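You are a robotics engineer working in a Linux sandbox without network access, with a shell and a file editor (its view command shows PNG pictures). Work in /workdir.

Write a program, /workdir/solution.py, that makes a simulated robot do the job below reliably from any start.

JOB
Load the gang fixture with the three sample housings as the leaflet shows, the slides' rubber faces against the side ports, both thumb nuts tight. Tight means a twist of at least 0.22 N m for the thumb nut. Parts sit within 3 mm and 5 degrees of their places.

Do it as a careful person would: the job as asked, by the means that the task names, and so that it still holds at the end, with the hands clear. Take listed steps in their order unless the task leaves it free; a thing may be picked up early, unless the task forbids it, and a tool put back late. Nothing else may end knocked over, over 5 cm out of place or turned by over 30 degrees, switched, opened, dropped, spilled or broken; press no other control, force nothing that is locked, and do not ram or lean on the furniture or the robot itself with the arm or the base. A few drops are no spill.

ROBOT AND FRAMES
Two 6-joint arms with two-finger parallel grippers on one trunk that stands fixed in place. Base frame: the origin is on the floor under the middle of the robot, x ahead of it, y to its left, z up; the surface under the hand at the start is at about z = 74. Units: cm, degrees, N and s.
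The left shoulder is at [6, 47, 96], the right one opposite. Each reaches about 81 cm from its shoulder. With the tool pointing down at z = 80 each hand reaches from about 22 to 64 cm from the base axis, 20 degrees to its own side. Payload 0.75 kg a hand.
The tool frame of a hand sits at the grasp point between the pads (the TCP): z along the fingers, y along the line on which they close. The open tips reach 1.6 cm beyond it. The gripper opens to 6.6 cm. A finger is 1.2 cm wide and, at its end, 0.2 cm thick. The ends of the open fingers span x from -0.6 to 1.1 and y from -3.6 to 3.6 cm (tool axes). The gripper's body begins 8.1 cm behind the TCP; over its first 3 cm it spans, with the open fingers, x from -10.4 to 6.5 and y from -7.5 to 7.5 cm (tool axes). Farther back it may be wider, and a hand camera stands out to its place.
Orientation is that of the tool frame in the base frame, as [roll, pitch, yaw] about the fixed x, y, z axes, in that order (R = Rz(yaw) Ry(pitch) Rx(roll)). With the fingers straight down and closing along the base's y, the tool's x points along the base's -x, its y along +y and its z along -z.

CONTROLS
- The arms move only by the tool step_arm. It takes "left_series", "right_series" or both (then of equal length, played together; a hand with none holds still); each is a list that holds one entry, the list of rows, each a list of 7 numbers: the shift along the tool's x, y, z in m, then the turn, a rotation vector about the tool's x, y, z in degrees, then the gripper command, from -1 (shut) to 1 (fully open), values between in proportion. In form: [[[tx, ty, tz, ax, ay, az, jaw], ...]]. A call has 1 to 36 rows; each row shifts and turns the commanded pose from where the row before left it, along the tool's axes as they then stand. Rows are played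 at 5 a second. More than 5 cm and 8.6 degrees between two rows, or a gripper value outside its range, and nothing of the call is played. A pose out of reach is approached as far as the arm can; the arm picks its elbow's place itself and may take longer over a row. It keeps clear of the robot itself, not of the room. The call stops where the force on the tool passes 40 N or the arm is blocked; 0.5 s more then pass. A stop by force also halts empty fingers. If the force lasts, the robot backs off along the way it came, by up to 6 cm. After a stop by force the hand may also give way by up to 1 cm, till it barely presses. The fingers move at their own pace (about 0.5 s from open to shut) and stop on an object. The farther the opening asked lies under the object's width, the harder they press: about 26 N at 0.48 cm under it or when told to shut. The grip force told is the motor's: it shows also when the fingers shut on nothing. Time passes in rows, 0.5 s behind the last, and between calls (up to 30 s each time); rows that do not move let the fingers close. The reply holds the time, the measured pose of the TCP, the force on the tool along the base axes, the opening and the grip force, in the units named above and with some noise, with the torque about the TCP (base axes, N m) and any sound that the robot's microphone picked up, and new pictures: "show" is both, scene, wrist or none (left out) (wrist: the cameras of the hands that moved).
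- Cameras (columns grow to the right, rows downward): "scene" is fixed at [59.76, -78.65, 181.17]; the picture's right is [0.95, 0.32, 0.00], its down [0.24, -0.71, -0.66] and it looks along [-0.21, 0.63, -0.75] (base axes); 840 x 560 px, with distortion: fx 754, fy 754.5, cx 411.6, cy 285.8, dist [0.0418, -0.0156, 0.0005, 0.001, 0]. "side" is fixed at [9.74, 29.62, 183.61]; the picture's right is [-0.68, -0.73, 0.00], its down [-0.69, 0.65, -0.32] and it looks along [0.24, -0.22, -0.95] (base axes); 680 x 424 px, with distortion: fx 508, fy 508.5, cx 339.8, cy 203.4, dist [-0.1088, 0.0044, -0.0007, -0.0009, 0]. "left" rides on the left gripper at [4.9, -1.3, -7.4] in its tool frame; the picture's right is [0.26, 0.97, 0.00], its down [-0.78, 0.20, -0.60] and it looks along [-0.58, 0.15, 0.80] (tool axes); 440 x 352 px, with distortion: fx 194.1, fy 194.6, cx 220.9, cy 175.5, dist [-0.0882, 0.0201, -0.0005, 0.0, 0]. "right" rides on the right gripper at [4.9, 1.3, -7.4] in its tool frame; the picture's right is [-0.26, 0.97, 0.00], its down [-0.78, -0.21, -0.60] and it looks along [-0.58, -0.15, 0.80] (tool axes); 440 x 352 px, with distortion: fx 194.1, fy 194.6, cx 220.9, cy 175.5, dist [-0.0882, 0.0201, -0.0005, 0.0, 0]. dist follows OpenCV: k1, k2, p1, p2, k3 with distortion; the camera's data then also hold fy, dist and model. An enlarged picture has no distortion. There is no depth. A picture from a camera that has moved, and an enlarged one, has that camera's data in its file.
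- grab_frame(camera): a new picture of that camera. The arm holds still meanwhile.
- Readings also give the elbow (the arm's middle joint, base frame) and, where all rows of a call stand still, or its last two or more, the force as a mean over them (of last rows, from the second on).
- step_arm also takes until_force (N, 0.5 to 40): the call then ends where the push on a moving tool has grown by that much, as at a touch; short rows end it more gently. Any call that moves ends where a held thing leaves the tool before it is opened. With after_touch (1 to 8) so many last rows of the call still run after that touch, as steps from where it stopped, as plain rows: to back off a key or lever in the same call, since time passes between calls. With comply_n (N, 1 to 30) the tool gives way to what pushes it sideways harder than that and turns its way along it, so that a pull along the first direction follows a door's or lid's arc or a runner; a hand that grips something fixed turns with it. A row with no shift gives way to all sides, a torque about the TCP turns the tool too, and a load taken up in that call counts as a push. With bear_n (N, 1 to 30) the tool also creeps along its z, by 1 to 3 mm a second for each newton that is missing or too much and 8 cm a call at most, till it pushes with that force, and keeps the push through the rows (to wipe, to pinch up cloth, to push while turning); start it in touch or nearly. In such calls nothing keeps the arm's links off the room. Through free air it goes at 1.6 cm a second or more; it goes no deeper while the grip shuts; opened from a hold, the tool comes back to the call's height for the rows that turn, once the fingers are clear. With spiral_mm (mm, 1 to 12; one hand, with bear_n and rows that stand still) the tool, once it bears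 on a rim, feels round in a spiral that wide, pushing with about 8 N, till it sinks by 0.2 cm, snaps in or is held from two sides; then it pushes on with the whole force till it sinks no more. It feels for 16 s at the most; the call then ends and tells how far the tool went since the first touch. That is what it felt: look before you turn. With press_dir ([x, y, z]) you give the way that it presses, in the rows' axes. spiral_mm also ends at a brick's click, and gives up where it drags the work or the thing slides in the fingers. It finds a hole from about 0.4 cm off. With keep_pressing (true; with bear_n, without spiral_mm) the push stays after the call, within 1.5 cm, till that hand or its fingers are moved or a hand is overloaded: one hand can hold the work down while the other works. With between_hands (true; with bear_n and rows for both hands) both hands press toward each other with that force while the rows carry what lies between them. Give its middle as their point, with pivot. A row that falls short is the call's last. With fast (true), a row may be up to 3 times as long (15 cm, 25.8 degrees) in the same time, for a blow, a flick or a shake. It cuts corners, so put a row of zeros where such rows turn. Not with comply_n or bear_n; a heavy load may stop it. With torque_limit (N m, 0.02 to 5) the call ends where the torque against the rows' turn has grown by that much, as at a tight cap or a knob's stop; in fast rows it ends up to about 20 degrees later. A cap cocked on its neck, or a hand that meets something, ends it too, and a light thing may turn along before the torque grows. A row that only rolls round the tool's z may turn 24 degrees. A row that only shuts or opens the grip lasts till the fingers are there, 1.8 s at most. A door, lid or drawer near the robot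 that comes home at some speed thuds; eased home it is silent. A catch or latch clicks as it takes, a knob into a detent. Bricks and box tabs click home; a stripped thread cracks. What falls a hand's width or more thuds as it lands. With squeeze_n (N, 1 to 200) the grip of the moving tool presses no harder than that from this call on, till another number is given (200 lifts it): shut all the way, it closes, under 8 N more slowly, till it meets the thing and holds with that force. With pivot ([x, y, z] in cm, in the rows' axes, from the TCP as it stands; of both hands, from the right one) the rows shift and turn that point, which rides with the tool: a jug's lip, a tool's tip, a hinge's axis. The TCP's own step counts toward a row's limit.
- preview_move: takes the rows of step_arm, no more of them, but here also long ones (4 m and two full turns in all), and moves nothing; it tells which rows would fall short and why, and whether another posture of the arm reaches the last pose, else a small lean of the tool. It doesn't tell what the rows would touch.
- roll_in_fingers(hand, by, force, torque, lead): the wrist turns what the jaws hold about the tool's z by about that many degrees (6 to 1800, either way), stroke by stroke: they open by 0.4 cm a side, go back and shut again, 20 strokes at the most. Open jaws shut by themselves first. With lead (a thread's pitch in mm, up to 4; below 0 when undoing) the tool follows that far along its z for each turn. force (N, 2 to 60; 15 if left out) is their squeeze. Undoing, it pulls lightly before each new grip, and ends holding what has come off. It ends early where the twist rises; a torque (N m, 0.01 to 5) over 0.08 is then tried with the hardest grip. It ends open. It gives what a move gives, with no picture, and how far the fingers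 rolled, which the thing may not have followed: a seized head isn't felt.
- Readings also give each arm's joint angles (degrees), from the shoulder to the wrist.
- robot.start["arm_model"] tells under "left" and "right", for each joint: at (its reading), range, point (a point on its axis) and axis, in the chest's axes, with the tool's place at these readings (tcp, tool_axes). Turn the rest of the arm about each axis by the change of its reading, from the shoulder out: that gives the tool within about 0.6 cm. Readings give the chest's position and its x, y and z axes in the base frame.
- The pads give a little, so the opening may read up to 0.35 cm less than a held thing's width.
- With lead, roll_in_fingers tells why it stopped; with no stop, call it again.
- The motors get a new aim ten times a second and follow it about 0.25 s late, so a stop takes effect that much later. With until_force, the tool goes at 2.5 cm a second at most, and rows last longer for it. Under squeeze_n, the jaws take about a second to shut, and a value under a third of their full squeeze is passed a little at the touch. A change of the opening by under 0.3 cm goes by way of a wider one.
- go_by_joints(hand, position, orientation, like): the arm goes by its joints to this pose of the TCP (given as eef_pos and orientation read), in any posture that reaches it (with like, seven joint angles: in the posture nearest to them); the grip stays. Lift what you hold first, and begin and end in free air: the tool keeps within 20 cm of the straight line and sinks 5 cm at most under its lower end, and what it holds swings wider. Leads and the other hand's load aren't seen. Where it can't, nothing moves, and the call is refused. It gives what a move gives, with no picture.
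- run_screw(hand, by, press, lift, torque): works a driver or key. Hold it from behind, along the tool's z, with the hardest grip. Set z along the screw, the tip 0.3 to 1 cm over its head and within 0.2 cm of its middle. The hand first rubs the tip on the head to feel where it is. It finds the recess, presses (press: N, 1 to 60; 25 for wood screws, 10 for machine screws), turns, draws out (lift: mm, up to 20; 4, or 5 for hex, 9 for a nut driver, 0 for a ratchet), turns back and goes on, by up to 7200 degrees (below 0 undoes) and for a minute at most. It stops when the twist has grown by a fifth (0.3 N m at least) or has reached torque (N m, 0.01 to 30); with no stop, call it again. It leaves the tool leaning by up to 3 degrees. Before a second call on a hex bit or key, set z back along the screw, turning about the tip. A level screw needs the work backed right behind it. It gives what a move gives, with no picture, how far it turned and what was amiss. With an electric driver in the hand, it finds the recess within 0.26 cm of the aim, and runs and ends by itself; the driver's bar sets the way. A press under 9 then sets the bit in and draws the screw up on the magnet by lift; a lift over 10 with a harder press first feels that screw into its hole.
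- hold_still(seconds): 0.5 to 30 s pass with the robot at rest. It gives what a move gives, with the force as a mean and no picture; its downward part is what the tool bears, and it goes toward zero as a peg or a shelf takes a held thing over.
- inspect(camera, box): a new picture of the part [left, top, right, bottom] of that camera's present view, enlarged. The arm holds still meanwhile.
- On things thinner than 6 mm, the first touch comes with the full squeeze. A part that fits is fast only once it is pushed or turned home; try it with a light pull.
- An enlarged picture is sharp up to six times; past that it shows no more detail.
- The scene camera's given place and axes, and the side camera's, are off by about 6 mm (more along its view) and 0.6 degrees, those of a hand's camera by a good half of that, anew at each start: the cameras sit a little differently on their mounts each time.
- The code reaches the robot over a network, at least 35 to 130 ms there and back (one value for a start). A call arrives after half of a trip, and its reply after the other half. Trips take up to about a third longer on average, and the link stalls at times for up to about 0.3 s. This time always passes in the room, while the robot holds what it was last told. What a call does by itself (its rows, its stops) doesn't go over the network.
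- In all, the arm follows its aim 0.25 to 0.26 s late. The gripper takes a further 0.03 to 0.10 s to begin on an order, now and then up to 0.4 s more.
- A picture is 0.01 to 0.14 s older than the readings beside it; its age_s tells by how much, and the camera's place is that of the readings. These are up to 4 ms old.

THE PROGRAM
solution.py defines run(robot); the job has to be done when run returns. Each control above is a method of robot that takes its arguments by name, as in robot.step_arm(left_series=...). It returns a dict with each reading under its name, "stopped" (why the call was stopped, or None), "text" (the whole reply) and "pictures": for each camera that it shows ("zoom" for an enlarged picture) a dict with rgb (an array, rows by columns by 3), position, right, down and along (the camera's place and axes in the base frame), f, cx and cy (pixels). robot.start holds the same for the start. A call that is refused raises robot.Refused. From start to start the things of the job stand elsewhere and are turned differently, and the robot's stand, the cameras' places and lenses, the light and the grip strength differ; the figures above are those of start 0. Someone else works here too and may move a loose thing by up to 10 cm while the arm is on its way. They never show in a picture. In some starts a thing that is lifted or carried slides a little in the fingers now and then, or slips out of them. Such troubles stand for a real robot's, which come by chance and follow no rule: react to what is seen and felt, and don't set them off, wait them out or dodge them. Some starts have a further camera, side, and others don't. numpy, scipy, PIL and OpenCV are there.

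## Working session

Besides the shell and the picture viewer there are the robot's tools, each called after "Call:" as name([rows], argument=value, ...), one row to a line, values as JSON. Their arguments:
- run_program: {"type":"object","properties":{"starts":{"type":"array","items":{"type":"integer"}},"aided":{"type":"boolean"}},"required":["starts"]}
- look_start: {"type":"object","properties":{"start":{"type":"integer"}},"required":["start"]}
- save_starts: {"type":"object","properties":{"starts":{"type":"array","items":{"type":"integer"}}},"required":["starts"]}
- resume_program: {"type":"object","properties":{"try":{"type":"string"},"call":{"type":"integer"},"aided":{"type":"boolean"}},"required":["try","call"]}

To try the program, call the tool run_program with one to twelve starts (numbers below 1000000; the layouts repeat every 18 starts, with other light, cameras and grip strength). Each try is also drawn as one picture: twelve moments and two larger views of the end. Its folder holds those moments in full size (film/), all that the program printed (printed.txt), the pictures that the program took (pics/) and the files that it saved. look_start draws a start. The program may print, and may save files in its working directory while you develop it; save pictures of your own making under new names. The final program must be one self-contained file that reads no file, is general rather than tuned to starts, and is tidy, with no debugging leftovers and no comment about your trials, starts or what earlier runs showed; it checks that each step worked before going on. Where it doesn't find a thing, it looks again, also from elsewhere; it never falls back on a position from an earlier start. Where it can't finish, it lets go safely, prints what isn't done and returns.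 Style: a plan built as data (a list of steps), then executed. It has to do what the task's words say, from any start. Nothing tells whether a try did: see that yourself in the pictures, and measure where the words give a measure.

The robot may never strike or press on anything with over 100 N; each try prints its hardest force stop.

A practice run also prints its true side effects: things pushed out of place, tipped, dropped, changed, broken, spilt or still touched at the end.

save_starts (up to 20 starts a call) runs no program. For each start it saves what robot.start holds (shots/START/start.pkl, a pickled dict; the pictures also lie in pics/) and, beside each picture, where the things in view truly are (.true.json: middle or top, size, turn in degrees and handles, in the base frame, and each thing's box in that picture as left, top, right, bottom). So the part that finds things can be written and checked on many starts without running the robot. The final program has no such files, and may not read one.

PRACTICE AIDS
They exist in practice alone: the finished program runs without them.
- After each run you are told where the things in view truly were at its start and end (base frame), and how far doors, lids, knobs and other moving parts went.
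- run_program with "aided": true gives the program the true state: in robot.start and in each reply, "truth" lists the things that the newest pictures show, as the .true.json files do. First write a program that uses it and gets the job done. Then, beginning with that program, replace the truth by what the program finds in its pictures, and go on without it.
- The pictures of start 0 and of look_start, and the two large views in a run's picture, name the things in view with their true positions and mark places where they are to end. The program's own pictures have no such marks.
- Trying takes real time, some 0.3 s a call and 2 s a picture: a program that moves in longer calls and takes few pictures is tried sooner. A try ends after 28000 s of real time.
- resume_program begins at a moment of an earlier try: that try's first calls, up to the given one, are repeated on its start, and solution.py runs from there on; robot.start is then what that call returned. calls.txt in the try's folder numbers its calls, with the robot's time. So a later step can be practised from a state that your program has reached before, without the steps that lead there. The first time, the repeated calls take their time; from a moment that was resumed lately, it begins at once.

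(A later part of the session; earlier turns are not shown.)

```bash
cd /workdir && cat src/e_arm.py src/f_hand.py src/g_plan.py
```

```text
# ---------------------------------------------------------------- the arms

class Trouble(Exception):
    """A step did not go as it should. The weight tells how much that speaks against trying again."""

    def __init__(self, text, weight=1):
        super().__init__(text)
        self.weight = weight


class Linkage:
    """An arm's kinematics. The joints are: swing, shoulder, elbow, forearm roll, wrist pitch, tool roll.

    `stand` is the pose of the robot's base frame. The readings are off from the truth; `errors` holds the
    present estimate of that: six joint offsets, a twist of the arm's base and a twist of its tool.
    """

    UPPER, FORE, HAND, CRANK = 30.594, 30.0, 19.97, 11.31
    LOW = np.array([-120, -1, 22, -150, 16, -170])
    HIGH = np.array([120, 67, 150, 150, 122, 170])
    DOUBT = np.r_[[2.5] * 6, 4, 4, 0.6, 0.3, 0.3, 3, [0.12] * 3, [0.4] * 3]

    def __init__(self, side):
        self.side, self.sign = side, (-1 if side == "left" else 1)
        self.shoulder = np.array([6.0, -47.0 * self.sign, 96.0])
        self.stand = pose([-50, -8, -74])
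        self.errors, self.doubt = np.zeros(18), np.diag(self.DOUBT ** 2)

    def read_pose(self, q):
        """The tool pose that the robot reads at these joint readings."""
        q = np.moveaxis(q, -1, 0)
        swing = rot_z(q[0])
        upper, fore = swing @ rot_y(q[1] + self.CRANK), swing @ rot_y(q[1] + q[2])
        R = fore @ rot_z(q[3]) @ rot_y(q[4]) @ rot_z(q[5])
        return pose(self.shoulder + (self.UPPER * upper + self.FORE * fore + self.HAND * R)[..., 2], R)

    def solve(self, T):
        wrist = T[..., :3, 3] - self.HAND * T[..., :3, 2] - self.shoulder
        span = np.linalg.norm(wrist, axis=-1)
        bend = np.arccos(np.clip((span ** 2 - self.UPPER ** 2 - self.FORE ** 2) / (2 * self.UPPER * self.FORE), -1, 1))
        lean = np.arccos(wrist[..., 2] / span) - np.arctan2(np.sin(bend), self.UPPER / self.FORE + np.cos(bend))
        swing, lean, bend = np.degrees([np.arctan2(wrist[..., 1], wrist[..., 0]), lean, bend])
        M = rot_y(-lean - bend) @ rot_z(-swing) @ T[..., :3, :3]
        hand = np.degrees([np.arctan2(M[..., 1, 2], M[..., 0, 2]), np.arccos(np.clip(M[..., 2, 2], -1, 1)),
                           np.arctan2(M[..., 2, 1], -M[..., 2, 0])])
        return np.stack([swing, lean - self.CRANK, bend + self.CRANK, *hand], -1)

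    def ends(self, errors):
        return self.stand @ twisted(pose(), errors[6:12], self.shoulder), twisted(pose(), errors[12:], np.zeros(3))

    def base(self):
        return shifted(self.stand, self.errors[6:9])

    def keep_elbow_within(self, y):
        """Limit the swing so that the elbow goes no farther to the left than this."""
        room = (y - apply(self.base(), self.shoulder)[1]) / self.UPPER
        if room < 1:
            self.HIGH = np.r_[np.degrees(np.arcsin(room)) - self.errors[0], self.HIGH[1:]]

    def true_pose(self, q, errors=None):
        errors = self.errors if errors is None else errors
        base, tool = self.ends(errors)
        return base @ self.read_pose(q + errors[:6]) @ tool

    def joints(self, T):
        """The joint readings at which the tool truly has these poses, and how many degrees the limits leave."""
        base, tool = self.ends(self.errors)
        q = self.solve(inverse(base) @ T @ inverse(tool)) - self.errors[:6]
        return q, np.minimum(q - self.LOW, self.HIGH - q).min(-1)

    def slopes(self, q, centre):
        """How each of the errors twists the tool about the centre."""
        D = np.array([self.true_pose(q, self.errors + 0.01 * e) for e in np.eye(18)]) @ inverse(self.true_pose(q))
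        twists = np.concatenate([(D @ np.r_[centre, 1])[..., :3] - centre, np.degrees(D[..., [2, 0, 1], [1, 2, 0]])], -1)
        return np.moveaxis(twists, 0, -1) / 0.01


class Arm(Linkage):
    """Moves one arm. Friction gives most joints a dead band, which the aim has to cross before they follow."""

    OPEN = 6.6
    COARSE = np.array([0.16, 0.3, 0.45, 0, 0, 0.35])

    def __init__(self, robot, side):
        super().__init__(side)
        self.robot, self.opening = robot, self.OPEN
        self.sag, self.slack = np.array([0, -0.6, -0.3, 0, 0, 0]), np.zeros(6)
        self.take(robot.start)
        self.lose_step()

    def take(self, reply):
        """Joint readings, sharpened by the finer reading of the tool's place."""
        angles = np.delete(reply[self.side + "_joint angles"], 2) * [self.sign, 1, 1, self.sign, 1, self.sign]
        places = self.read_pose(angles + np.vstack([np.zeros(6), 0.01 * np.eye(6)]))[:, :3, 3]
        J = (places[1:] - places[0]).T / 0.01
        self.q = angles + J.T @ np.linalg.solve(J @ J.T + 0.02 * np.eye(3), reply[self.side + "_eef_pos"] - places[0])
        self.reply, self.width, self.upthrust = reply, reply[self.side + "_width"], reply[self.side + "_contact_force"][2]

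    @property
    def tool(self):
        return self.true_pose(self.q)

    def bands(self, q):
        reach = norm((self.read_pose(q)[:3, 3] - self.shoulder)[:2])
        return np.array([0.26, 0.0135 * reach, 0.36, 0.03, 0.03, 0.2])

    def play(self, aims, **options):
        """Send the aim through these joint readings, one row each."""
        poses, jaw = self.read_pose(np.array(aims)), float(np.clip(self.opening / 3.3 - 1, -1, 1))
        for first in range(0, len(poses), 36):
            rows = []
            for T in poses[first:first + 36]:
                step, self.command = inverse(self.command) @ T, T
                rows.append([*np.r_[step[:3, 3] / 100, turn_of(step[:3, :3])].round(8).tolist(), jaw])
            self.take(self.robot.step_arm(**{self.side + "_series": [rows]}, **options))
            if self.reply["stopped"]:
                self.lose_step()
                raise Trouble(f"the {self.side} arm was stopped: {self.reply['stopped']}")
        self.aim = aims[-1]

    def lose_step(self):
        """Note that the robot has changed its aim by itself, to about where the arm is."""
        self.aim, self.slack = self.q + self.sag, np.zeros(6)
        self.command, self.in_step = self.read_pose(self.q), False

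    def synchronise(self):
        """Set the robot's own aim to a known pose; in free air only."""
        self.aim, self.slack = np.clip(self.q + self.sag, self.LOW, self.HIGH), np.zeros(6)
        self.command = self.read_pose(self.aim)
        angles = Rotation.from_matrix(self.command[:3, :3]).as_euler("xyz", degrees=True)
        self.take(self.robot.go_by_joints(hand=self.side, position=self.command[:3, 3].tolist(), orientation=angles.tolist(),
                                          like=list(self.reply[self.side + "_joint angles"])))
        self.in_step = True

    def paced(self, way, pace):
        """Joint readings along the way, at most pace cm apart, with a gentle start and end."""
        way = np.asarray(way)
        dense = np.vstack([np.linspace(a, b, 12, endpoint=False) for a, b in zip(way, way[1:])] + [way[-1]])
        poses = self.read_pose(dense)
        turns = np.linalg.norm(np.diff(poses[:, :3, :3], axis=0), axis=(1, 2)) * np.degrees(0.5 ** 0.5)
        rows = np.maximum(np.linalg.norm(np.diff(poses[:, :3, 3], axis=0), axis=1) / pace, turns / min(6.5, 4 * pace))
        rows = np.r_[0, np.cumsum(rows + 1e-9)]
        count = int(rows[-1] + 1) + 2 * (rows[-1] > 0.8)
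        speeds = np.minimum(np.minimum(np.arange(count) + 1, count - np.arange(count)) / 2, 1)
        return np.stack([np.interp(np.cumsum(speeds) / speeds.sum() * rows[-1], rows, joint) for joint in dense.T], 1)

    def follow(self, way, pace=3.0, free=True, **options):
        """Move the joints themselves, not only their aim, through these readings."""
        way = np.array([self.q, *way])
        moving = np.ptp(way, axis=0) > 0
        aims, last = [], self.q
        for q in self.paced(way, pace):
            self.slack, last = np.clip(self.slack + (q - last) / 0.15, -1, 1), q
            aims.append(np.where(moving, q + self.sag + self.slack * self.bands(q), self.aim))
        self.play(aims, **options)
        if free:
            self.sag = self.sag + 0.65 * moving * np.clip(way[-1] - self.q, -0.8, 0.8)

    def in_reach(self, T, tip):
        """The pose T, leaned about the tip by the little that may be needed to reach it."""
        point = apply(T, tip)
        axis = unit(np.cross(T[:3, 2], point - apply(self.base(), self.shoulder)))
        leans = np.arange(0, 4, 0.2)
        poses = np.array([twisted(T, np.r_[0, 0, 0, lean * axis], point) for lean in leans])
        return poses[(np.minimum(self.joints(poses)[1], 0.5) - 0.5 * leans).argmax()]

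    def glide(self, T, tip, pace=1.0, **options):
        """Take a point of the tool straight to where it lies in pose T.

        Sticky joints that have little to do are left as they are, and the wrist makes up for them.
        """
        start = self.tool
        twist = twist_between(start, self.in_reach(T, tip), apply(start, tip))
        shares = np.linspace(0, 1, 2 + int(norm(twist[:3])))[1:]
        poses = np.array([twisted(start, share * twist, apply(start, tip)) for share in shares])
        way, spare = self.joints(poses)
        if spare[-1] < -3:
            raise Trouble(f"the {self.side} arm does not reach that far")
        still = abs(way - self.q).max(0) < self.COARSE
        way[:, still] = self.q[still]
        for q, goal in zip(way, poses):
            places = (self.true_pose(q + np.vstack([np.zeros(6), 0.1 * np.eye(6)[3:5]])) @ np.r_[tip, 1])[:, :2]
            J = (places[1:] - places[0]).T / 0.1
            q[3:5] += J.T @ np.linalg.solve(J @ J.T + 0.002 * np.eye(2), apply(goal, tip)[:2] - places[0])
        self.follow(way, pace, **options)

    def miss(self, T, tip):
        return apply(T, tip) - apply(self.tool, tip)

    def sink(self, T, tip):
        """Glide down to a pose, and go on where the joints stop short of it."""
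        for _ in range(3):
            self.glide(T, tip, 0.7)
            short = -self.miss(T, tip)[2]
            if short < 0.17:
                break
            log("      short", short, self.upthrust)
            if short > 0.6 and self.upthrust > 12:
                self.relax()
                raise Trouble(f"the {self.side} hand has met something")

    def relax(self, press=0.0):
        """Take back the aim, so that the hand presses on nothing, or just as if it had so much farther to sink."""
        self.slack, aim = np.zeros(6), self.q + self.sag + [0, press, 0, 0, 0, 0]
        self.play([(self.aim + aim) / 2, aim])

    def roll(self, angle, rows, **options):
        """Turn the last joint alone to this reading."""
        self.play(np.linspace(self.aim, np.r_[self.aim[:5], angle], rows + 1)[1:], **options)

    def set_opening(self, width):
        self.opening = width
        self.play([self.aim])


class Hand(Arm):
    """An arm with its gripper and its camera, which calibrates itself on sightings of the fixture."""

    def __init__(self, robot, side):
        super().__init__(robot, side)
        self.lens = View(robot.grab_frame(camera=side)["pictures"][side])
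        self.mount = self.nominal = inverse(self.read_pose(self.q)) @ self.lens.T
        self.sightings, self.table_colour, self.load = [], None, None
        self.rest = np.array([-15.0, 2, 90, 0, 88, -15])

    def fingers(self, width):
        return gripper(self.sign, round(width, 1)).fingers

    def holds(self):
        return self.load is not None and self.width > self.load.grip.width - 0.6

    def outline(self):
        """Points on the gripper and its load, in the tool frame."""
        shape = gripper(self.sign, round(max(self.width, self.opening), 1))
        load = [apply(self.load.held, self.load.kind.surface)] if self.load else []
        return np.vstack([shape.tips[::3], shape.body, *load])

    def would_see(self, tools, points):
        """Which points the camera shows, past the open fingers, at each of these tool poses."""
        self.lens.T, self.lens.blockers = self.mount, self.fingers(self.OPEN)
        local = apply_each(inverse(tools), points)
        return self.lens.sees(local.reshape(-1, 3), 12).reshape(local.shape[:-1])

    def snap(self, points=None):
        """A new picture, enlarged around the points if any are given."""
        if points is None:
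            view = View(self.robot.grab_frame(camera=self.side)["pictures"][self.side])
        else:
            self.lens.T, size = self.tool @ self.mount, self.lens.size
            pixels = np.clip(self.lens.project(points), 0, size)
            half = size / 2 * np.clip(1.1 * (np.ptp(pixels, axis=0) / size).max(), 1 / 6, 1)
            middle = np.clip((pixels.min(0) + pixels.max(0)) / 2, half, size - half)
            box = np.r_[middle - half, middle + half].round().astype(int).tolist()
            view = View(self.robot.inspect(camera=self.side, box=box)["pictures"]["zoom"])
        self.q = self.solve(view.T @ inverse(self.nominal))
        view.hand, view.q, view.width = self, self.q, self.width
        return view

    def learn_mount(self, views):
        """Find the camera's true place on the gripper from where the pictures show the open fingers."""
        for view in views:
            view.T, view.blockers = self.nominal, Bulk()
        fit = fit_shape(views, finger_shape(), pose(), [0.2, 0.15, 0.35, 0.15, 0.15, 0.15], self.nominal[:3, 3])
        self.mount = inverse(fit.T) @ self.nominal

    def wobble(self, q, centre):
        """Covariance, as a twist about the centre, of the play in the arm that no calibration explains."""
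        J = self.slopes(q, centre)
        return J * np.r_[0.03, 0.06, 0.06, 0.1, 0.1, 0.1, [0.0] * 6, [0.015] * 3, [0.04] * 3] ** 2 @ J.T

    def spread(self, q, centre):
        """Covariance of where the camera shows a thing that stands at the centre."""
        J = self.slopes(q, centre)
        return J @ self.doubt @ J.T + self.wobble(q, centre)

    def sight(self, view, fit):
        """Learn from a fit of the fixture in one picture."""
        noise = np.linalg.inv(fit.information + 1e-3 * np.eye(6)) + self.wobble(view.q, fit.centre)
        self.sightings.append((view.q, inverse(fit.T) @ view.T, fit.centre, np.linalg.inv(noise)))
        self.calibrate()

    def calibrate(self):
        slopes = [self.slopes(q, centre) for q, _, centre, _ in self.sightings]
        for rounds in range(5):
            information = np.diag(self.DOUBT ** -2)
            pull = -information @ self.errors
            for J, (q, camera, centre, weight) in zip(slopes, self.sightings):
                miss = twist_between(self.true_pose(q) @ self.mount, camera, centre)
                weight = weight / (1 + (rounds > 1) * (miss @ weight @ miss) / 20)
                information, pull = information + J.T @ weight @ J, pull + J.T @ weight @ miss
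            self.doubt = np.linalg.inv(information)
            self.errors = self.errors + self.doubt @ pull


# ---------------------------------------------------------------- planning

class Terrain:
    """Height maps of all that stands in the way, widened by about 0.1, 0.7 and 1.9 cm."""

    CELL, LOW, SIZE = 0.2, np.array([-60.0, -66.0]), np.array([520, 690])

    def __init__(self, bulk):
        heights = np.zeros(self.SIZE, np.float32)
        for planes, middle, radius in zip(bulk.planes, bulk.middles, bulk.radii):
            (i, j), (k, m) = self.cells(middle - radius - 0.3), self.cells(middle + radius + 0.3) + 1
            x, y = (self.LOW[axis] + self.CELL * np.arange(*span) for axis, span in enumerate(((i, k), (j, m))))
            top, bottom = np.full((k - i, m - j), np.inf), np.full((k - i, m - j), -np.inf)
            for a, b, c, d in np.unique(planes, axis=0):
                level = (0.1 * np.hypot(a, b) - a * x[:, None] - b * y - d) / (c + 1e-9)
                top, bottom = (np.minimum(top, level), bottom) if c + 1e-9 > 0 else (top, np.maximum(bottom, level))
            heights[i:k, j:m] = np.maximum(heights[i:k, j:m], np.where(top > bottom, top, 0))
        disc = (np.hypot(*np.mgrid[-3:4, -3:4]) < 3.3).astype(np.uint8)
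        self.maps = [heights, cv2.dilate(heights, disc), cv2.dilate(heights, disc, iterations=3)]

    def cells(self, points):
        return np.clip((points[..., :2] - self.LOW) / self.CELL + 0.5, 0, self.SIZE - 1).astype(int)

    def heights(self, points):
        return self.maps[0][tuple(np.moveaxis(self.cells(points), -1, 0))]

    def gaps(self, poses, points, *widenings):
        """For each widening, how high the points are above the terrain at each pose."""
        if poses.size * len(points) > 1e7:
            return np.concatenate([self.gaps(part, points, *widenings) for part in np.array_split(poses, 2)], 1)
        points = apply_each(poses, points)
        cells = self.cells(points) @ [self.SIZE[1], 1]
        return [(points[..., 2] - self.maps[k].ravel()[cells]).min(-1) for k in widenings]

    def crowding(self, tools, shape):
        """A cost for how near the gripper comes to things at these poses; infinite where it touches."""
        costs = np.full(len(tools), np.inf)
        free = self.gaps(tools, shape.corners, 0)[0] > -0.02
        tips, near_tips = self.gaps(tools[free], shape.tips, 0, 1)
        body, near_body = self.gaps(tools[free], shape.body, 1, 2)
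        costs[free] = np.where((tips > -0.02) & (body > 0.45), 0.5 * (near_tips < -0.02) + np.clip(1.5 - near_body, 0, 1.5), np.inf)
        return costs


def grip_costs(hand, kind, grips, poses, rises, terrain):
    """How hard it is to have a thing in the hand at these poses, by pose, symmetry and grip."""
    tools = np.array(poses)[:, None, None] @ kind.symmetries[:, None] @ np.array([grip.T for grip in grips])
    costs, widths = np.full(tools.shape[:3], np.inf), np.array([round(grip.width + PLAY, 1) for grip in grips])
    upright = tools[..., 2, 2] < -0.45
    costs[upright] = reach_costs(hand, tools[upright], np.array(rises)[np.nonzero(upright)[0], None])
    for width in set(widths):
        chosen = np.isfinite(costs) & (widths == width)
        costs[chosen] += terrain.crowding(tools[chosen], gripper(hand.sign, width))
    return costs + [grip.cost / 2 for grip in grips]


def reach_costs(hand, tools, rise):
    """How hard it is for the arm to come straight down to these tool poses."""
    q, spare = hand.joints(tools)
    spare = np.minimum(spare, hand.joints(shifted(tools, rise * UP))[1])
    tilt = np.degrees(np.arccos(np.clip(-tools[..., 2, 2], -1, 1)))
    costs = (tilt / 30) ** 2 + 2.5 * np.exp(-np.maximum(spare, 0) / 7) + (q[..., 3] / 70) ** 2 + (q[..., 5] / 150) ** 2
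    return np.where(spare > 0, costs, np.inf)


def free_places(kind, rest, terrain, count):
    """Some poses in which a thing could be set down on the table for a while."""
    yaws = np.arange(0, 360 / len(kind.symmetries) if rest[2, 2] ** 2 > 0.9 else 360, 15)
    spots = grid([[-22, -40], [12, 41]], 1.5)
    poses = pose(spots[:, None], rot_z(yaws)).reshape(-1, 4, 4) @ rest
    outline = thinned(apply(inverse(rest), apply(rest, kind.surface) * [1, 1, 0]), 1.5)
    order = np.random.default_rng(0).exponential(size=len(poses)) * (1 + (poses[:, 1, 3] / 15) ** 2)
    poses = poses[np.argsort(order)[:30 * count]]
    free = (terrain.gaps(poses, outline, 2)[0] > -0.05) & (apply_each(poses, outline)[..., 0].min(1) > TABLE_EDGE + 1.5)
    return poses[free][:count]


def find_route(hand, goal, terrain):
    """A way in joint space to the goal that arches over all that stands between."""
    start, points = hand.q, hand.outline()
    share = np.linspace(0, 1, 13 + int(abs(goal - start).max() / 1.5))[:, None]
    line, arch = start + (goal - start) * share ** 2 * (3 - 2 * share), 4 * share * (1 - share)
    lifts = np.outer([2, 5, 9, 14, 20, 28, 38], [0, -1, 0, 0, 1, 0])
    detours = np.random.default_rng(0).normal([0, -25, 20, 0, 5, 0], [20, 15, 20, 15, 20, 30], (60, 6))
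    for bends in (lifts, detours):
        ways = np.clip(line + arch * bends[:, None], np.minimum(hand.LOW, line), np.maximum(hand.HIGH, line))
        tight, wide = terrain.gaps(hand.true_pose(ways), points, 0, 2)
        free = (tight >= np.minimum(0.5, tight[:, [0, -1]].min(1, keepdims=True) - 0.05)).all(1)
        costs = (np.clip(2.5 - wide, 0, 2.5) * arch[:, 0]).mean(1) * 150 + np.linalg.norm(bends, axis=1)
        if free.any():
            return ways[np.where(free, costs, np.inf).argmin()][1:]
    raise Trouble(f"no free way for the {hand.side} arm")
```

```bash
cd /workdir && cat xlog.py x11.py build.sh tr.sh lg.sh resume.sh dev.py; cat t52.py t49.py; ls runs | tail -15
```

```text
import pickle, time, builtins, resource
_LOG = open("log.txt", "w")
np.set_printoptions(precision=2, suppress=True, linewidth=200)
def log(*a):
    builtins.print(*[round(x, 2) if isinstance(x, float) else x for x in a], file=_LOG, flush=True)
RECENT, COUNT = [], [0]
_VIEWS = open("views.pkl", "wb")
def flush_views(keep):
    while len(RECENT) > keep:
        v=RECENT.pop(0); d={k:x for k,x in v.__dict__.items() if k not in('hand','blockers','blurred','rgb')}; d['side']=v.hand.side
        d['fitted']=d['fitted'][:3]+((d['fitted'][3].planes.astype('f4'),d['fitted'][3].middles,d['fitted'][3].radii),) if 'fitted' in d else None
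        if d['fitted'] is None: del d['fitted']
        d['jpg']=cv2.imencode('.png',v.rgb)[1]; pickle.dump(d,_VIEWS); _VIEWS.flush()
_snap = Hand.snap
def snap(self, points=None):
    flush_views(0)
    v = _snap(self, points); RECENT.append(v); v.number = COUNT[0]; COUNT[0] += 1; return v
Hand.snap = snap
def dump(b, name, extra=None):
    flush_views(0)
    H={h.side:{k:getattr(h,k) for k in('stand','errors','doubt','mount','nominal','sightings','table_colour','q')} for h in b.hands}
    pickle.dump(dict(views=[],hands=H,extra=extra,things=[(t.kind.name,t.T,t.seat) for t in b.things]),open(name,'wb'))
import os, re, glob, traceback
KINDS={k.name:k for k in list(globals().values()) if isinstance(k,Kind)}
TRUE_NAMES={'sample housing':'housing','blanking slide':'slide','clamp bar':'bar','sealing sleeve':'sleeve','test nipple':'nipple','thumb nut':'nut'}
FIX={**{s:(47,11) for s in(0,2,8,9,13,15,16)},**{s:(57,1) for s in(1,3,7,11,14)},5:(52,6),10:(52,6),4:(47,6),6:(47,21),12:(42,6),17:(42,6)}
def save_state(b,name,step):
    H={h.side:{k:getattr(h,k) for k in('stand','errors','doubt','mount','nominal','sightings','table_colour','sag','slack','aim','command','in_step','opening')} for h in b.hands}
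    W={t.seat.name:(t.wrench.hand.side,t.wrench.tool,t.wrench.turns) for t in b.things if t.wrench and t.seat}
    pickle.dump(dict(hands=H,step=step,views=[],extra=None,t=b.hands[0].reply['t'],wrenches=W,things=[(t.kind.name,t.T,t.seat and t.seat.name) for t in b.things]),open(name,'wb'))
def load_state(b,path,keys=None):
    S=pickle.load(open(path,'rb'))
    for h in b.hands: h.__dict__.update({k:v for k,v in S['hands'][h.side].items() if k!='q'})
    for h in b.hands: h.keep_elbow_within(SHELF_EDGE-5.5)
    b.things=[Thing(KINDS[n],T) for n,T,_ in S['things']]; b.surveyed=True
    for t,(n,T,seat) in zip(b.things,S['things']):
        if seat: t.seat=b.seats[seat]; t.seat.thing=t
        if seat in S.get('wrenches',{}):
            side,tool,turns=S['wrenches'][seat]; t.wrench=Wrench(b.hands[side=='right'],tool); t.wrench.turns=turns; t.grip=NUT.grips[-1]
    return S.get('step',0)
def true_near(b,thing,every=False):
    tr=b.robot.grab_frame(camera='scene').get('truth')
    if not tr: return
    O=np.r_[FIX[b.start%18],74]
    L=sorted([x for x in tr if TRUE_NAMES.get(x['name'])==thing.kind.name],key=lambda x:norm(x['centre']-O-thing.middle))
    for x in L[:3 if every else 1]:
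        log('      TRUTH',thing.kind.name,'centre',np.array(x['centre'])-O,'believed',thing.middle,'foot',round(x['foot_top_z'][0]-74,2),'yaw',x['yaw'],'tilt',x['tilt'])
_move=Loader.move
def move(self,carry):
    try: _move(self,carry)
    except Trouble: true_near(self,carry.thing,True); raise
    true_near(self,carry.thing)
Loader.move=move
_print=builtins.print
def print(*a): log('!!',*a,'t',now())
def now(): return max(h.reply['t'] for h in B.hands)
_search=Loader.search
def search(self,thing,seats):
    try: _search(self,thing,seats)
    finally: true_near(self,thing,True)
Loader.search=search
def run(robot):
    global B
    start=int(re.search(r'start(\d+)',os.getcwd()).group(1)) if 'start' in os.getcwd() else None
    log(os.getcwd())
    B=b=Loader(robot); first=0; b.start=start
    try:
        old=sorted(glob.glob(f'/workdir/runs/*_start{start}/step3.pkl'))[::-1]
        old=[o for o in old if int(o.split('/')[3][:3])>30]+sorted(glob.glob(f'/workdir/runs/017_start{start}/state.pkl'))
        if RESUME: first=load_state(b,RESUME)+SHIFT
        elif old and REUSE:
            keep=[{k:getattr(h,k) for k in('sag','slack','aim','command','in_step','opening')} for h in b.hands]
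            load_state(b,old[0]); first=3
            for h,k in zip(b.hands,keep): h.__dict__.update(k)
        for k,(step,*a) in enumerate(PLAN):
            if k<first or k>=LAST: continue
            log('STEP',k,step.__name__,*a,'t',now(),'cpu',time.process_time(),'MB',resource.getrusage(0).ru_maxrss>>10)
            if k>2: save_state(b,f'step{k}.pkl',k)
            if not b.do(step,*a): _print('FAILED step',k,*a); log('FAILED'); break
        else: _print('DONE'); log('DONE',now())
    except Exception:
        log(traceback.format_exc()); _print(traceback.format_exc()[-300:])
    finally:
        for t in b.things: t.seat=None
        dump(b,'state.pkl')
RESUME=None; LAST=99; SHIFT=0; REUSE=True
#!/bin/sh
# build.sh [extra files] : concatenates src into solution.py
cd /workdir; cat src/*.py "$@" > solution.py
#!/bin/sh
# tr.sh BATCH [starts] : list troubles
b=$1; shift
for d in $(if [ $# -gt 0 ]; then for s in "$@"; do echo runs/${b}_start$s; done; else ls -d runs/${b}_start*; fi); do echo "== $d"; grep -a '^!!\|^STEP\|FAILED\|DONE\|Traceback' $d/log.txt | sed 's/stopped in row [0-9]* ([a-z]* hand): //; s/; the commanded pose is now the measured one//' | awk '/^STEP/{last=$2" "$3" "$4" "$5; next} {if(last!=""&&/^!!/){printf "[%s] ", last}; last=""; print substr($0,1,120)}'; done
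#!/bin/sh
# lg.sh RUN from [to]
sed -n "/STEP $2 /,/STEP ${3:-99} /p" /workdir/runs/$1/log.txt | grep -v "^  File\|^    [a-z~]\|^  *[~^]" | sed 's/raw \[[^]]*\]//; s/  */ /g; s/\[ /[/g; s/ \]/]/g; s/\b0\././g' | cut -c1-${W:-150}
#!/bin/sh
# resume.sh RUN STEP [LAST] [extra files]: builds a solution that goes on from that step, prints the call
cd /workdir; R=$1; S=$2; L=${3:-99}; shift; shift; shift
./build.sh xlog.py x11.py "$@"; echo "RESUME='/workdir/runs/$R/step$S.pkl'; LAST=$L" >> solution.py
python3 - $R $S <<'P'
import sys,re
R,S=sys.argv[1:]
t=float(re.search(rf'STEP {S} .* t ([\d.]+) cpu',open(f'/workdir/runs/{R}/log.txt').read()).group(1))
L=[l.split() for l in open(f'/workdir/runs/{R}/calls.txt')]
k=[l for l in L if float(l[1])<=t+.051 and l[3]=='step_arm'][-1]; print('call',k)
P
import os
os.environ['OMP_NUM_THREADS']=os.environ['OPENBLAS_NUM_THREADS']='1'
from scipy.optimize import least_squares
import glob, pickle, json, time
for f in sorted(glob.glob('/workdir/src/[a-z]_*.py')): exec(compile(open(f).read(),f,'exec'))
from mont import mont
def overlay(view,shape,T,k=1,col=(0,255,0),im=None,gamma=0.6,step=2.):
    if im is None:
        im=(255*(view.rgb/255.)**gamma).astype(np.uint8)[...,::-1].copy()
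        im=cv2.resize(im,None,fx=k,fy=k,interpolation=cv2.INTER_CUBIC)
    _,px,_=shape.visible_edges(view,T,step)
    for u in (px+.5)*k-.5:
        im[int(round(u[1]))%im.shape[0],int(round(u[0]))%im.shape[1]]=col
    return im
def load(p): return pickle.load(open(p,'rb'))
np.set_printoptions(precision=2,suppress=True,linewidth=170)
def bundle(make,P,free,items,reaches=(6,4,3,2,2),psig=0.15,step=4.,verbose=True):
    """items: dicts with view,T,sig ; refines P (dict) and the poses."""
    P=dict(P); P00=dict(P)
    for it in items: it.setdefault('T0',it['T'].copy()); it.setdefault('tw',np.zeros(6))
    for reach in reaches:
        S=make(P); Ss=[make({**P,k:P[k]+1e-5}) for k in free]; n=len(free); N=n+6*len(items)
        blocks=[]
        for i,it in enumerate(items):
            v,T=it['view'],it['T']; eye=apply(inverse(T),v.eye); sp=step*v.pixel_size(apply(T,S.middle))*1.00137
            X,D=S.edges(eye,sp); keep=v.inside(v.project(apply(T,X)),3)
            keep[keep]=~S.bulk.hides(eye,X[keep])&~v.blockers.hides(v.eye,apply(T,X[keep]))
            px=v.project(apply(T,X[keep])); nr=unit(v.project(apply(T,(X+.01*D)[keep]))-px)[:,::-1]*[1,-1]
            J=np.zeros((len(px),n+6))
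            for j,Sj in enumerate(Ss):
                Xj=Sj.edges(eye,sp)[0]
                if len(Xj)==len(X): J[:,j]=((v.project(apply(T,Xj[keep]))-px)*nr).sum(1)/1e-5
            for j in range(6): J[:,n+j]=((v.project(apply(twisted(it['T0'],it['tw']+.001*np.eye(6)[j],it['T0'][:3,3]),X[keep]))-px)*nr).sum(1)/.001
            blocks.append((np.r_[:n,n+6*i:n+6*i+6],J,*v.edge_peaks(px,nr,reach+1,1))); v.blurred={}
            if not len(px): blocks.pop()
        pr=np.r_[np.full(n,psig),np.concatenate([it['sig'] for it in items])]**-2.
        cur=np.r_[[P[k]-P00[k] for k in free],np.concatenate([it['tw'] for it in items])]; d=np.zeros(N)
        for width in np.geomspace(.6*reach,.3*reach,4):
            H=np.diag(pr); g=-pr*cur; sh=[]
            for idx,J,off,st in blocks:
                miss=off-(J@d[idx])[:,None]; W=st*np.exp(-.5*(miss/width)**2); b=np.arange(len(J)),W.argmax(1); w=W[b]/(2*width)**2
                H[np.ix_(idx,idx)]+=J.T@(J*w[:,None]); g[idx]+=J.T@(w*off[b]); sh.append(((abs(miss[b])<1.1)&(st[b]>.33)).mean())
            d=np.linalg.solve(H,g)
        for j,k in enumerate(free): P[k]+=d[j]
        for i,it in enumerate(items): it['tw']=it['tw']+d[n+6*i:n+6*i+6]; it['T']=twisted(it['T0'],it['tw'],it['T0'][:3,3]); it['share']=sh[i]
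        if verbose: print(reach,np.mean(sh))
    sd=np.sqrt(np.diag(np.linalg.inv(H)))
    print(', '.join(f'{k}={P[k]:.3f}'+(f'(?{sd[j]:.2f})' if sd[j]>.02 else '') for j,k in enumerate(free)))
    return P
def log(*a): print(*[round(x, 2) if isinstance(x, float) else x for x in a])
KINDS={k.name:k for k in globals().values() if isinstance(k,Kind)}
class FakeRobot:
    def __init__(s,n=0): s.start=load(f'/workdir/shots/{n}/start.pkl')
    def grab_frame(s,camera): return dict(pictures={camera:s.start['pictures'][camera]})
def restore(run,name='state.pkl',cls=None,views=True):
    S=load(f'/workdir/runs/{run}/{name}'); b=(cls or Bench)(FakeRobot()); H={h.side:h for h in b.hands}
    for k,d in S['hands'].items(): H[k].__dict__.update(d)
    if run.startswith('016'):
        for h in b.hands: h.stand=shifted(h.stand,0.2*UP)
    if os.path.exists(f'/workdir/runs/{run}/views.pkl') and views:
        F=open(f'/workdir/runs/{run}/views.pkl','rb')
        try:
            while 1: d=pickle.load(F); d['rgb']=cv2.imdecode(d.pop('jpg'),1); S['views'].append(d)
        except EOFError: pass
    for d in S['views']:
        v=View.__new__(View); v.__dict__.update(d); v.hand=H[d['side']]; v.blurred={}; v.blockers=Bulk(); b.views.append(v)
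    b.things=[Thing(KINDS[n],T) for n,T,_ in S['things']]; b.extra=S['extra']
    return b
FIX={**{s:(47,11) for s in(0,2,8,9,13,15,16)},**{s:(57,1) for s in(1,3,7,11,14)},5:(52,6),10:(52,6),4:(47,6),6:(47,21),12:(42,6),17:(42,6)}
NAMES={'sample housing':(HOUSING,180),'blanking slide':(SLIDE,90),'clamp bar':(BAR,90),'sealing sleeve':(SLEEVE,0),'test nipple':(NIPPLE,0),'thumb nut':(NUT,0)}
def true_things(s):
    from vis import truth
    out=[]; F=np.r_[FIX[s%18],74]
    for t in truth(s%18):
        if t['name'] in NAMES:
            k,y=NAMES[t['name']]; T=pose(np.r_[t['centre'][:2],t['foot_top_z'][0]]-F,rot_z(t['yaw']+y))
            if t.get('tilt',0)>45: T=pose(np.r_[t['centre'][:2],74]-F,rot_z(t['yaw']+90))@k.rests[1]
            out.append(Thing(k,T))
    return out
LEAF={1:(12.26,-10.27,3),4:(15.13,13,0),6:(21.8,-10.8,0),9:(20.17,-9.88,-3),13:(20.55,-8.08,1),17:(16.3,1.67,8),0:(16.8,5.2,-2),2:(24.6,-.2,0),3:(16.2,6.2,7),5:(20.2,1.8,-15),7:(18.5,-9.9,3),8:(22.1,8.3,-5),10:(20.3,7.4,-3),11:(24.4,.8,0),12:(21,-2.5,11),14:(21.1,4.8,-8),15:(20.1,4,-2),16:(18,11.4,7)}
def true_bench(s,cls=None):
    s%=18
    b=(cls or Bench)(FakeRobot()); b.surveyed=True
    for h in b.hands: h.stand=pose(-np.r_[FIX[s],74]); h.q=h.rest.copy(); h.keep_elbow_within(SHELF_EDGE-5.5)
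    TT=true_things(s); sl=np.array([t.T for t in TT if t.kind is SLIDE]); L=LEAF[s]
    for t in TT:
        if t.T[2,2]<.5: t.T=twisted(t.T,np.r_[0,0,0,0,0,180.],t.middle)
    b.things+=TT+[Thing(LEAFLET,pose([*L[:2],0],rot_z(L[2]))),Thing(SLIDE_HOLDER,pose(sl[:,:3,3].mean(0)*[1,1,0],sl[0,:3,:3])),Thing(NIPPLE_HOLDER,pose([-1.4,-32.1,0] if s==4 else [2,-33,0]))]
    return b
class Obj: pass
def part_views(kind):
    out=[]
    for d in load('/workdir/tmp/parts.pkl'):
        if d['fitted'][0]==kind:
            v=View.__new__(View); v.__dict__.update(d); v.rgb=cv2.imdecode(d['png'],1); v.blockers=Bulk.of(*d['fitted'][3]); v.hand=Obj(); v.hand.table_colour=d['table']; v.hand.tool=d['tool']; out.append(v)
    return out
from t49 import *
b=loaded(sys.argv[1]); t=[t for t in b.all(KINDS[sys.argv[2]]) if not t.seat][0]
for x in b.things: print(x.kind.name,x.T[:3,3],round(heading(x.T[:,0])))
why(b,t)
t0=time.time(); goals=rake_stops(b.hands,t,b.terrain([t])); print(len(goals),time.time()-t0)
for g in goals[:8]: print(g.T[:3,3],round(heading(g.T[:,0])),g.sweep,g.onward)
terr=b.terrain(b.all(SLIDE)[2:])
for h in b.hands:
    c=stop_costs(h,SLIDE,SLIDE.grips,goals,terr); print(h.side,np.isfinite(c).any(1).sum())
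for s in b.all(SLIDE):
    c=b.plan_carry([s],goals); print(s.T[:3,3],c and (c.hand.side,c.cost,c.target[:3,3],c.stop.sweep))
from dev import *
import sys
def loaded(run,name='state.pkl'):
    b=restore(run,name,cls=Loader,views=False); b.surveyed=True
    for h in b.hands: h.keep_elbow_within(SHELF_EDGE-5.5); h.q=h.rest.copy()
    for t in b.things:
        t.seat=None
        for s in b.seats.values():
            if s.kind is t.kind and not s.thing and norm(s.T[:3,3]-t.T[:3,3])<.3: t.seat,s.thing=s,t
    return b
def why(b,t):
    k=t.kind; terr=b.terrain([t]); print(k.name,t.T[:3,3],'z',t.T[:3,2],'x',t.T[:3,0])
    for h in b.hands:
        tools=(t.T@k.symmetries[:,None]@np.array([g.T for g in k.grips])); up=tools[...,2,2]<-.45
        r=np.full(up.shape,np.inf); r[up]=reach_costs(h,tools[up],np.full((up.sum(),1),.7)); c=grip_costs(h,k,k.grips,[t.T],[.7],terr)[0]
        print('  ',h.side,'upright',up.sum(),'reach',np.isfinite(r).sum(),'free',np.isfinite(c).sum(),[(g,round(angle_between(tools[s,g,:3,2],-UP)),round(c[s,g],1)) for s,g in zip(*np.nonzero(np.isfinite(c)))][:8])
if __name__=='__main__':
    b=loaded(sys.argv[1]); k=KINDS[sys.argv[2]]
    for t in b.all(k):
        if not t.seat: why(b,t)
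039_start2
039_start3
039_start5
039_start7
040_start36
040_start37
040_start38
040_start39
040_start40
040_start41
040_start42
040_start44
040_start45
040_start46
040_start49
```

```bash
cd /workdir && ./tr.sh 040 41; W=150 ./lg.sh 040_start41 4 5 | grep -v "line up\|insert\|trim" | head -70; python3 t52.py 040_start41 nipple 2>&1 | tail -42
```

```text
== runs/040_start41
[4 fetch sleeve nipple] !! fetch: the right arm was stopped: the force on the tool passed its limit at 40 N (the readings are from after the sto
[7 load middle housing] !! load: the housing has slid in the fingers t 464.0
[17 load right nipple] !! load: a nipple cannot be gripped where it seems to be t 955.5
!! load: a nipple cannot be gripped where it seems to be t 966.8
!! load: a nipple cannot be gripped where it seems to be t 982.6
!! load: a nipple cannot be gripped where it seems to be t 993.0
!! load: a nipple cannot be gripped where it seems to be t 1013.2
!! load: a nipple cannot be gripped where it seems to be t 1021.8
!! load: a nipple cannot be gripped where it seems to be t 1031.0
!! load: a nipple cannot be gripped where it seems to be t 1040.2
!! load: a nipple cannot be gripped where it seems to be t 1050.1
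!! load: a nipple cannot be gripped where it seems to be t 1059.6
!! load: a nipple cannot be gripped where it seems to be t 1069.1
FAILED
STEP 4 fetch sleeve nipple t 135.0 cpu 34.72 MB 252
 carry right slide [-.94 -24.68 .55] to None [13.61 -6.18 .7] sweep [-.99 -5.61 .] tilt 53 yaw 81 w 4.5 cost 55.9 t 135.0
 look 24 slide 0 [-.03 .05 .08 . .04 .17] .86 276 .56
 width 4.39 4.5 [.05 -.09 -.1]
 look 25 slide 0 [.04 .01 -.05 -.02 -.43 .15] .63 198 .99
 look 25 slide 1 [.15 .21 -.07 -.84 -.49 -1.41] .65 196 3.6
 short .57 -4.2
 short .63 -2.8
 sweep [-. .16 .18]
 sweep [.12 .05 .08]
 sweep [-.11 .09 -.05]
 TRUTH slide centre [12.8 -11.1 11.9] believed [12.51 -7.54 10.65] foot 6.6 yaw -33.0 tilt 1
 carry right slide [12.46 -7.67 5.35] to None [-13. -4. .] sweep None tilt 53 yaw 81 w 4.5 cost 15.14 t 204.9
 look 26 slide 0 [-.02 -.01 -.03 -.09 -.12 .05] .63 201 .21
 look 26 slide 1 [-.15 .04 -.01 -.57 -1.62 -.71] .69 214 2.2
 set down [-.06 -.23 .03]
 look 27 slide 0 [-.01 .22 -.01 .06 -.04 -1.26] .78 225 1.05
 TRUTH slide centre [-13. -3.7 5.3] believed [-13.01 -3.78 5.29] foot .0 yaw -92.0 tilt 0
 judge nipple [10.52 -13.73 -.5] .19 .56 9.77
 search nipple 8 [np.float64(.46), np.float64(.45), np.float64(.34), np.float64(.32)]
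 candidate nipple [9.98 -10.87 1.03] -72 .79 .84 31.67 1.08 True
 candidate nipple [11.21 -14.37 .93] 109 .76 .8 32.6 1.03 True
 candidate nipple [8.7 -12.39 1.14] 171 .68 .57 24.25 .77 True
 candidate nipple [11.64 -12.62 1.] -179 .49 .63 22.07 .78 True
 candidate nipple [9.99 -10.87 1.04] -71 .77 .83 32.0 1.06 True
 candidate nipple [11.23 -14.37 .93] 109 .73 .82 34.1 1.04 True
 candidate nipple [10.25 -12.67 3.54] 180 .74 .59 26.55 .81 True
 search nipple 14 [np.float64(1.08)]
 found [.31 -.95 . 9.98 -10.87 1.1]
 TRUTH nipple centre [10.6 -12.6 1.1] believed [10.56 -12.63 1.1] foot -.2 yaw -167.0 tilt 90
 TRUTH nipple centre [-8.4 -35.1 1.8] believed [10.56 -12.63 1.1] foot .0 yaw 99.0 tilt 0
 TRUTH nipple centre [-17.2 -22.6 1.8] believed [10.56 -12.63 1.1] foot .0 yaw -20.0 tilt 0
 carry right slide [-13.01 -3.77 -.01] to None [12.25 -10.05 .7] sweep [-. -5.7 .] tilt 42 yaw 81 w 4.5 cost 47.51 t 238.2
 look 34 slide 0 [.02 -. -.05 .01 -. -.03] .71 244 .18
 look 34 slide 1 [.09 -.04 -.08 -.45 -.4 -.89] .72 245 1.65
 width 4.41 4.5 [-. .08 .06]
 look 35 slide 0 [-.03 -.08 -.01 .22 .26 -.49] .69 214 .98
 look 35 slide 1 [-.01 -.05 -.01 1.14 .01 -1.55] .71 217 2.16
 short 2.98 5.2
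 short 1.11 2.5
 short 2.07 5.4
 TRUTH slide centre [12.2 -10.4 11.8] believed [11.31 -11.31 11.86] foot 6.4 yaw -21.0 tilt 1
 TRUTH slide centre [8.7 -23.9 5.9] believed [11.31 -11.31 11.86] foot .6 yaw -85.0 tilt 0
 TRUTH slide centre [3.9 -24.2 5.9] believed [11.31 -11.31 11.86] foot .6 yaw -85.0 tilt 0
!! fetch: the right arm was stopped: stopped in row 4 (right hand): the force on the tool passed its limit at 40 N (the readings are from after the st
 carry right slide [11.31 -11.38 6.56] to None [-13. -4. .] sweep None tilt 42 yaw 81 w 4.5 cost 13.58 t 281.8
 look 36 slide 0 [.15 -.07 -.03 -.14 -.34 -.08] .67 208 2.53
 look 36 slide 1 [-.07 .03 .06 -.96 -2.37 -.7] .7 219 .94
 set down [.03 .06 .02]
 look 37 slide 0 [.02 -.04 -.04 .05 -.02 -.21] .73 254 .19
 look 37 slide 1 [.1 -.08 -.07 -.41 -.44 -1.16] .73 248 1.61
 TRUTH slide centre [-13. -4. 5.3] believed [-12.98 -4.04 5.26] foot .0 yaw -91.0 tilt 0
 candidate nipple [10.28 -10.86 1.01] -66 .53 .91 13.2 .77 True
 judge nipple [10.05 -10.87 .93] .57 .69 9.92
 search nipple 8 [np.float64(.77), np.float64(.5), np.float64(.57), np.float64(.56)]
 judge nipple [10.2 -10.81 1.] .73 .72 100.97
 found [.12 -.99 . 10.28 -10.86 1.1]
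 TRUTH nipple centre [10.6 -12.6 1.1] believed [10.5 -12.69 1.1] foot -.2 yaw -167.0 tilt 90
 TRUTH nipple centre [-8.4 -35.1 1.8] believed [10.5 -12.69 1.1] foot .0 yaw 99.0 tilt 0
 TRUTH nipple centre [-17.2 -22.6 1.8] believed [10.5 -12.69 1.1] foot .0 yaw -20.0 tilt 0
 carry right slide [-12.98 -4.04 -.04] to None [12.23 -9.99 .7] sweep [-. -5.7 .] tilt 42 yaw 81 w 4.5 cost 47.42 t 310.4
 look 41 slide 0 [.05 .02 -.04 -.05 -.02 -.34] .71 288 .23
 look 41 slide 1 [.11 -. -.06 -.27 -.44 -.68] .76 312 1.16
 width 4.4 4.5 [.08 .06 .01]
 look 42 slide 0 [. -.01 . .79 .56 -.91] .69 211 3.66
 look 42 slide 1 [.06 .11 . -.6 1.26 -1.67] .7 211 2.79
 short 1.68 1.1
 short .75 3.3
 sweep [.14 .19 .68]
 sweep [-.06 -.02 .23]
fixture [0. 0. 0.] 0
housing [-1.5  9.   2.2] 0
housing [-1.5 -9.   2.2] 0
housing [-1.5  0.   2.2] 0
slide [6.65 0.   2.2 ] 0
slide [6.65 9.   2.2 ] 0
slide [ 6.65 -9.    2.2 ] 0
bar [-18.7    1.42   0.17] 8
leaflet [20.06  1.99  0.07] -14
sleeve [-0.97  9.    9.3 ] 0
sleeve [-0.97  0.    9.3 ] 0
sleeve [-0.97 -9.    9.3 ] 0
nipple [  9.28 -15.59   1.1 ] -58
nipple [-0.97  9.    9.94] 0
nipple [-0.97  0.    9.94] 0
nut [-15.94  32.34   0.  ] 0
nut [-14.45  22.34   0.03] 0
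nipple holder [  1.94 -33.06   0.03] 0
slide holder [  3.88 -24.29   0.  ] 5
nipple [  9.28 -15.59   1.1 ] z [ 0.53 -0.85  0.  ] x [ 0. -0. -1.]
   left upright 366 reach 0 free 0 []
   right upright 366 reach 25 free 0 []
0 0.5716209411621094
Traceback (most recent call last):
  File "/workdir/t52.py", line 9, in <module>
    c=stop_costs(h,SLIDE,SLIDE.grips,goals,terr); print(h.side,np.isfinite(c).any(1).sum())
  File "/workdir/src/i_moves.py", line 65, in stop_costs
    costs = grip_costs(hand, kind, grips, poses, rises, terrain).min(1)
            ~~~~~~~~~~^^^^^^^^^^^^^^^^^^^^^^^^^^^^^^^^^^^^^^^^^^
  File "/workdir/src/g_plan.py", line 49, in grip_costs
    tools = np.array(poses)[:, None, None] @ kind.symmetries[:, None] @ np.array([grip.T for grip in grips])
            ~~~~~~~~~~~~~~~~~~~~~~~~~~~~~~~^~~~~~~~~~~~~~~~~~~~~~~~~~
ValueError: matmul: Input operand 1 has a mismatch in its core dimension 0, with gufunc signature (n?,k),(k,m?)->(n?,m?) (size 4 is different from 1)
```

```bash
cd /workdir && W=150 ./lg.sh 040_start41 4 5 | grep -v "line up\|insert\|trim" | tail -n +70 | grep -v "look " | head -50; W=150 ./lg.sh 040_start41 17 | grep -v "look \|candid" | head -20; cat t55.py
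```

```text
 sweep [-.06 -.02 .23]
 sweep [-.1 .05 .01]
 TRUTH slide centre [12.2 -15.2 11.9] believed [10.99 -11.1 11.56] foot 6.6 yaw -19.0 tilt 1
 carry right slide [10.92 -11.13 6.26] to None [-13. -4. .] sweep None tilt 42 yaw 81 w 4.5 cost 13.58 t 355.0
 set down [-.01 -.14 -.05]
 TRUTH slide centre [-13.2 -3.7 5.3] believed [-13.1 -3.76 5.23] foot .0 yaw -89.0 tilt 0
 candidate nipple [9.18 -15.7 1.07] -61 .82 .78 23.8 1.02 True
 candidate nipple [11.02 -18.88 1.05] 116 .87 .73 22.93 .99 True
 candidate nipple [9.19 -15.68 1.06] -47 .82 .81 24.84 1.06 True
 candidate nipple [11.07 -18.85 1.07] 108 .86 .67 20.28 .93 True
 candidate nipple [9.17 -15.71 1.07] -59 .82 .74 23.55 .99 True
 candidate nipple [10.18 -15.05 1.15] -89 .72 .62 20.54 .84 True
 candidate nipple [11.01 -18.89 1.07] 116 .87 .76 23.7 1.02 True
 candidate nipple [9.21 -15.66 1.09] 118 .82 .81 24.59 1.05 True
 candidate nipple [11.02 -18.88 1.06] 116 .87 .73 22.93 .99 True
 candidate nipple [9.21 -15.67 1.07] 99 .83 .81 24.84 1.06 True
 search nipple 8 [np.float64(1.06)]
 found [.53 -.85 . 9.21 -15.67 1.1]
 TRUTH nipple centre [10.3 -17.1 1.1] believed [10.19 -17.24 1.1] foot -.2 yaw -151.0 tilt 90
 TRUTH nipple centre [-8.4 -35.1 1.8] believed [10.19 -17.24 1.1] foot .0 yaw 99.0 tilt 0
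 TRUTH nipple centre [-17.2 -22.6 1.8] believed [10.19 -17.24 1.1] foot .0 yaw -20.0 tilt 0
STEP 5 fetch nut t 379.1 cpu 75.1 MB 376
STEP 17 load right nipple t 955.5 cpu 112.51 MB 376
!! load: a nipple cannot be gripped where it seems to be t 955.5
 search nipple 8 [np.float64(1.07)]
 found [.55 -.83 . 9.28 -15.65 1.1]
 TRUTH nipple centre [10.3 -17.1 1.1] believed [10.3 -17.2 1.1] foot -.2 yaw -151.0 tilt 90
 TRUTH nipple centre [-.9 .1 11.8] believed [10.3 -17.2 1.1] foot 10.0 yaw -142.0 tilt 0
 TRUTH nipple centre [-1.1 8.9 11.8] believed [10.3 -17.2 1.1] foot 10.0 yaw 40.0 tilt 0
!! load: a nipple cannot be gripped where it seems to be t 966.8
 judge nipple [9.39 -15.6 .95] .4 .8 21.55
 judge nipple [-.73 -8.89 10.19] -.0 .43 18.42
 search nipple 8 [np.float64(.61), np.float64(.79), np.float64(.75), np.float64(.92), np.float64(.13)]
 judge nipple [9.28 -15.54 1.16] .58 .79 110.13
 found [.49 -.87 -.05 9.39 -15.6 .95]
 TRUTH nipple centre [10.3 -17.1 1.1] believed [10.3 -17.21 .86] foot -.2 yaw -151.0 tilt 90
 TRUTH nipple centre [-.9 .1 11.8] believed [10.3 -17.21 .86] foot 10.0 yaw -142.0 tilt 0
 TRUTH nipple centre [-1.1 8.9 11.8] believed [10.3 -17.21 .86] foot 10.0 yaw 40.0 tilt 0
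!! load: a nipple cannot be gripped where it seems to be t 982.6
 search nipple 8 [np.float64(1.09)]
 found [-.48 .88 . 11.2 -18.82 1.1]
 TRUTH nipple centre [10.3 -17.1 1.1] believed [10.31 -17.2 1.1] foot -.2 yaw -151.0 tilt 90
from dev import *
import sys
def draw(b,extra=(),k=7):
    terr=b.terrain(); H=terr.maps[0]
    P=lambda p:(int((45-p[1])*k),int((32-p[0])*k))
    xs,ys=np.meshgrid(np.arange(0,58*k),np.arange(0,90*k),indexing='ij')
    pts=np.stack([32-xs/k,45-ys/k,0*xs],-1); h=terr.heights(pts)
    im=cv2.applyColorMap(np.clip(np.sqrt(h/16)*255,0,255).astype(np.uint8),cv2.COLORMAP_VIRIDIS)
    for t in b.things:
        if t.kind.size<5: cv2.putText(im,t.kind.name[:2],P(t.middle+[0,-1.5,0]),0,.45,(255,255,255),1)
    for hd in b.hands:
        s=apply(hd.base(),hd.shoulder)
        for r in (59,75): cv2.circle(im,P(s),r*k,(80,80,255),1)
    for a,c in extra: cv2.arrowedLine(im,P(a),P(c),(0,255,255),1)
    return im
if __name__=='__main__':
    ims=[]
    for s in map(int,sys.argv[1:]):
        b=true_bench(s,Loader); im=draw(b); cv2.putText(im,str(s),(5,25),0,.9,(0,255,255),2); ims.append(im)
        for t in b.things:
            if t.kind.grips and t.middle[0]>8:
                c=min(stop_costs(h,t.kind,t.kind.grips,[Stop(t.T)],b.terrain([t])).min() for h in b.hands); print(s,t.kind.name,t.middle,round(t.T[2,2]),round(c,1))
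    while len(ims)%2: ims.append(0*ims[0])
    cv2.imwrite('tmp/show.png',np.vstack([np.hstack(ims[i:i+2]) for i in range(0,len(ims),2)]))
```

```bash
cd /workdir && python3 t55.py 5 8 9 13
```

```text
5 slide [  8.7 -23.8   5.9] 1 0.6
5 nipple [11.9  -7.9   1.85] 1 inf
8 slide [  8.6 -24.9   5.9] 1 0.6
8 sleeve [16.2  -5.4   0.93] 1 inf
9 housing [ 8.22 22.8   5.18] 1 0.0
9 sleeve [13.   -8.    0.93] 1 inf
9 nipple [ 15.1  -37.2    1.85] 1 0.7
9 sleeve [ 10.   -22.8    0.93] 1 4.9
9 nipple [13.1 -3.1  1.1] 0 inf
13 nipple [ 12.2  -31.7    1.85] 1 0.6
13 nipple [14.5  -5.3   1.85] 1 inf
13 sleeve [ 12.4  -21.5    0.93] 1 inf
13 nipple [ 15.4  -10.     1.85] 1 inf
```

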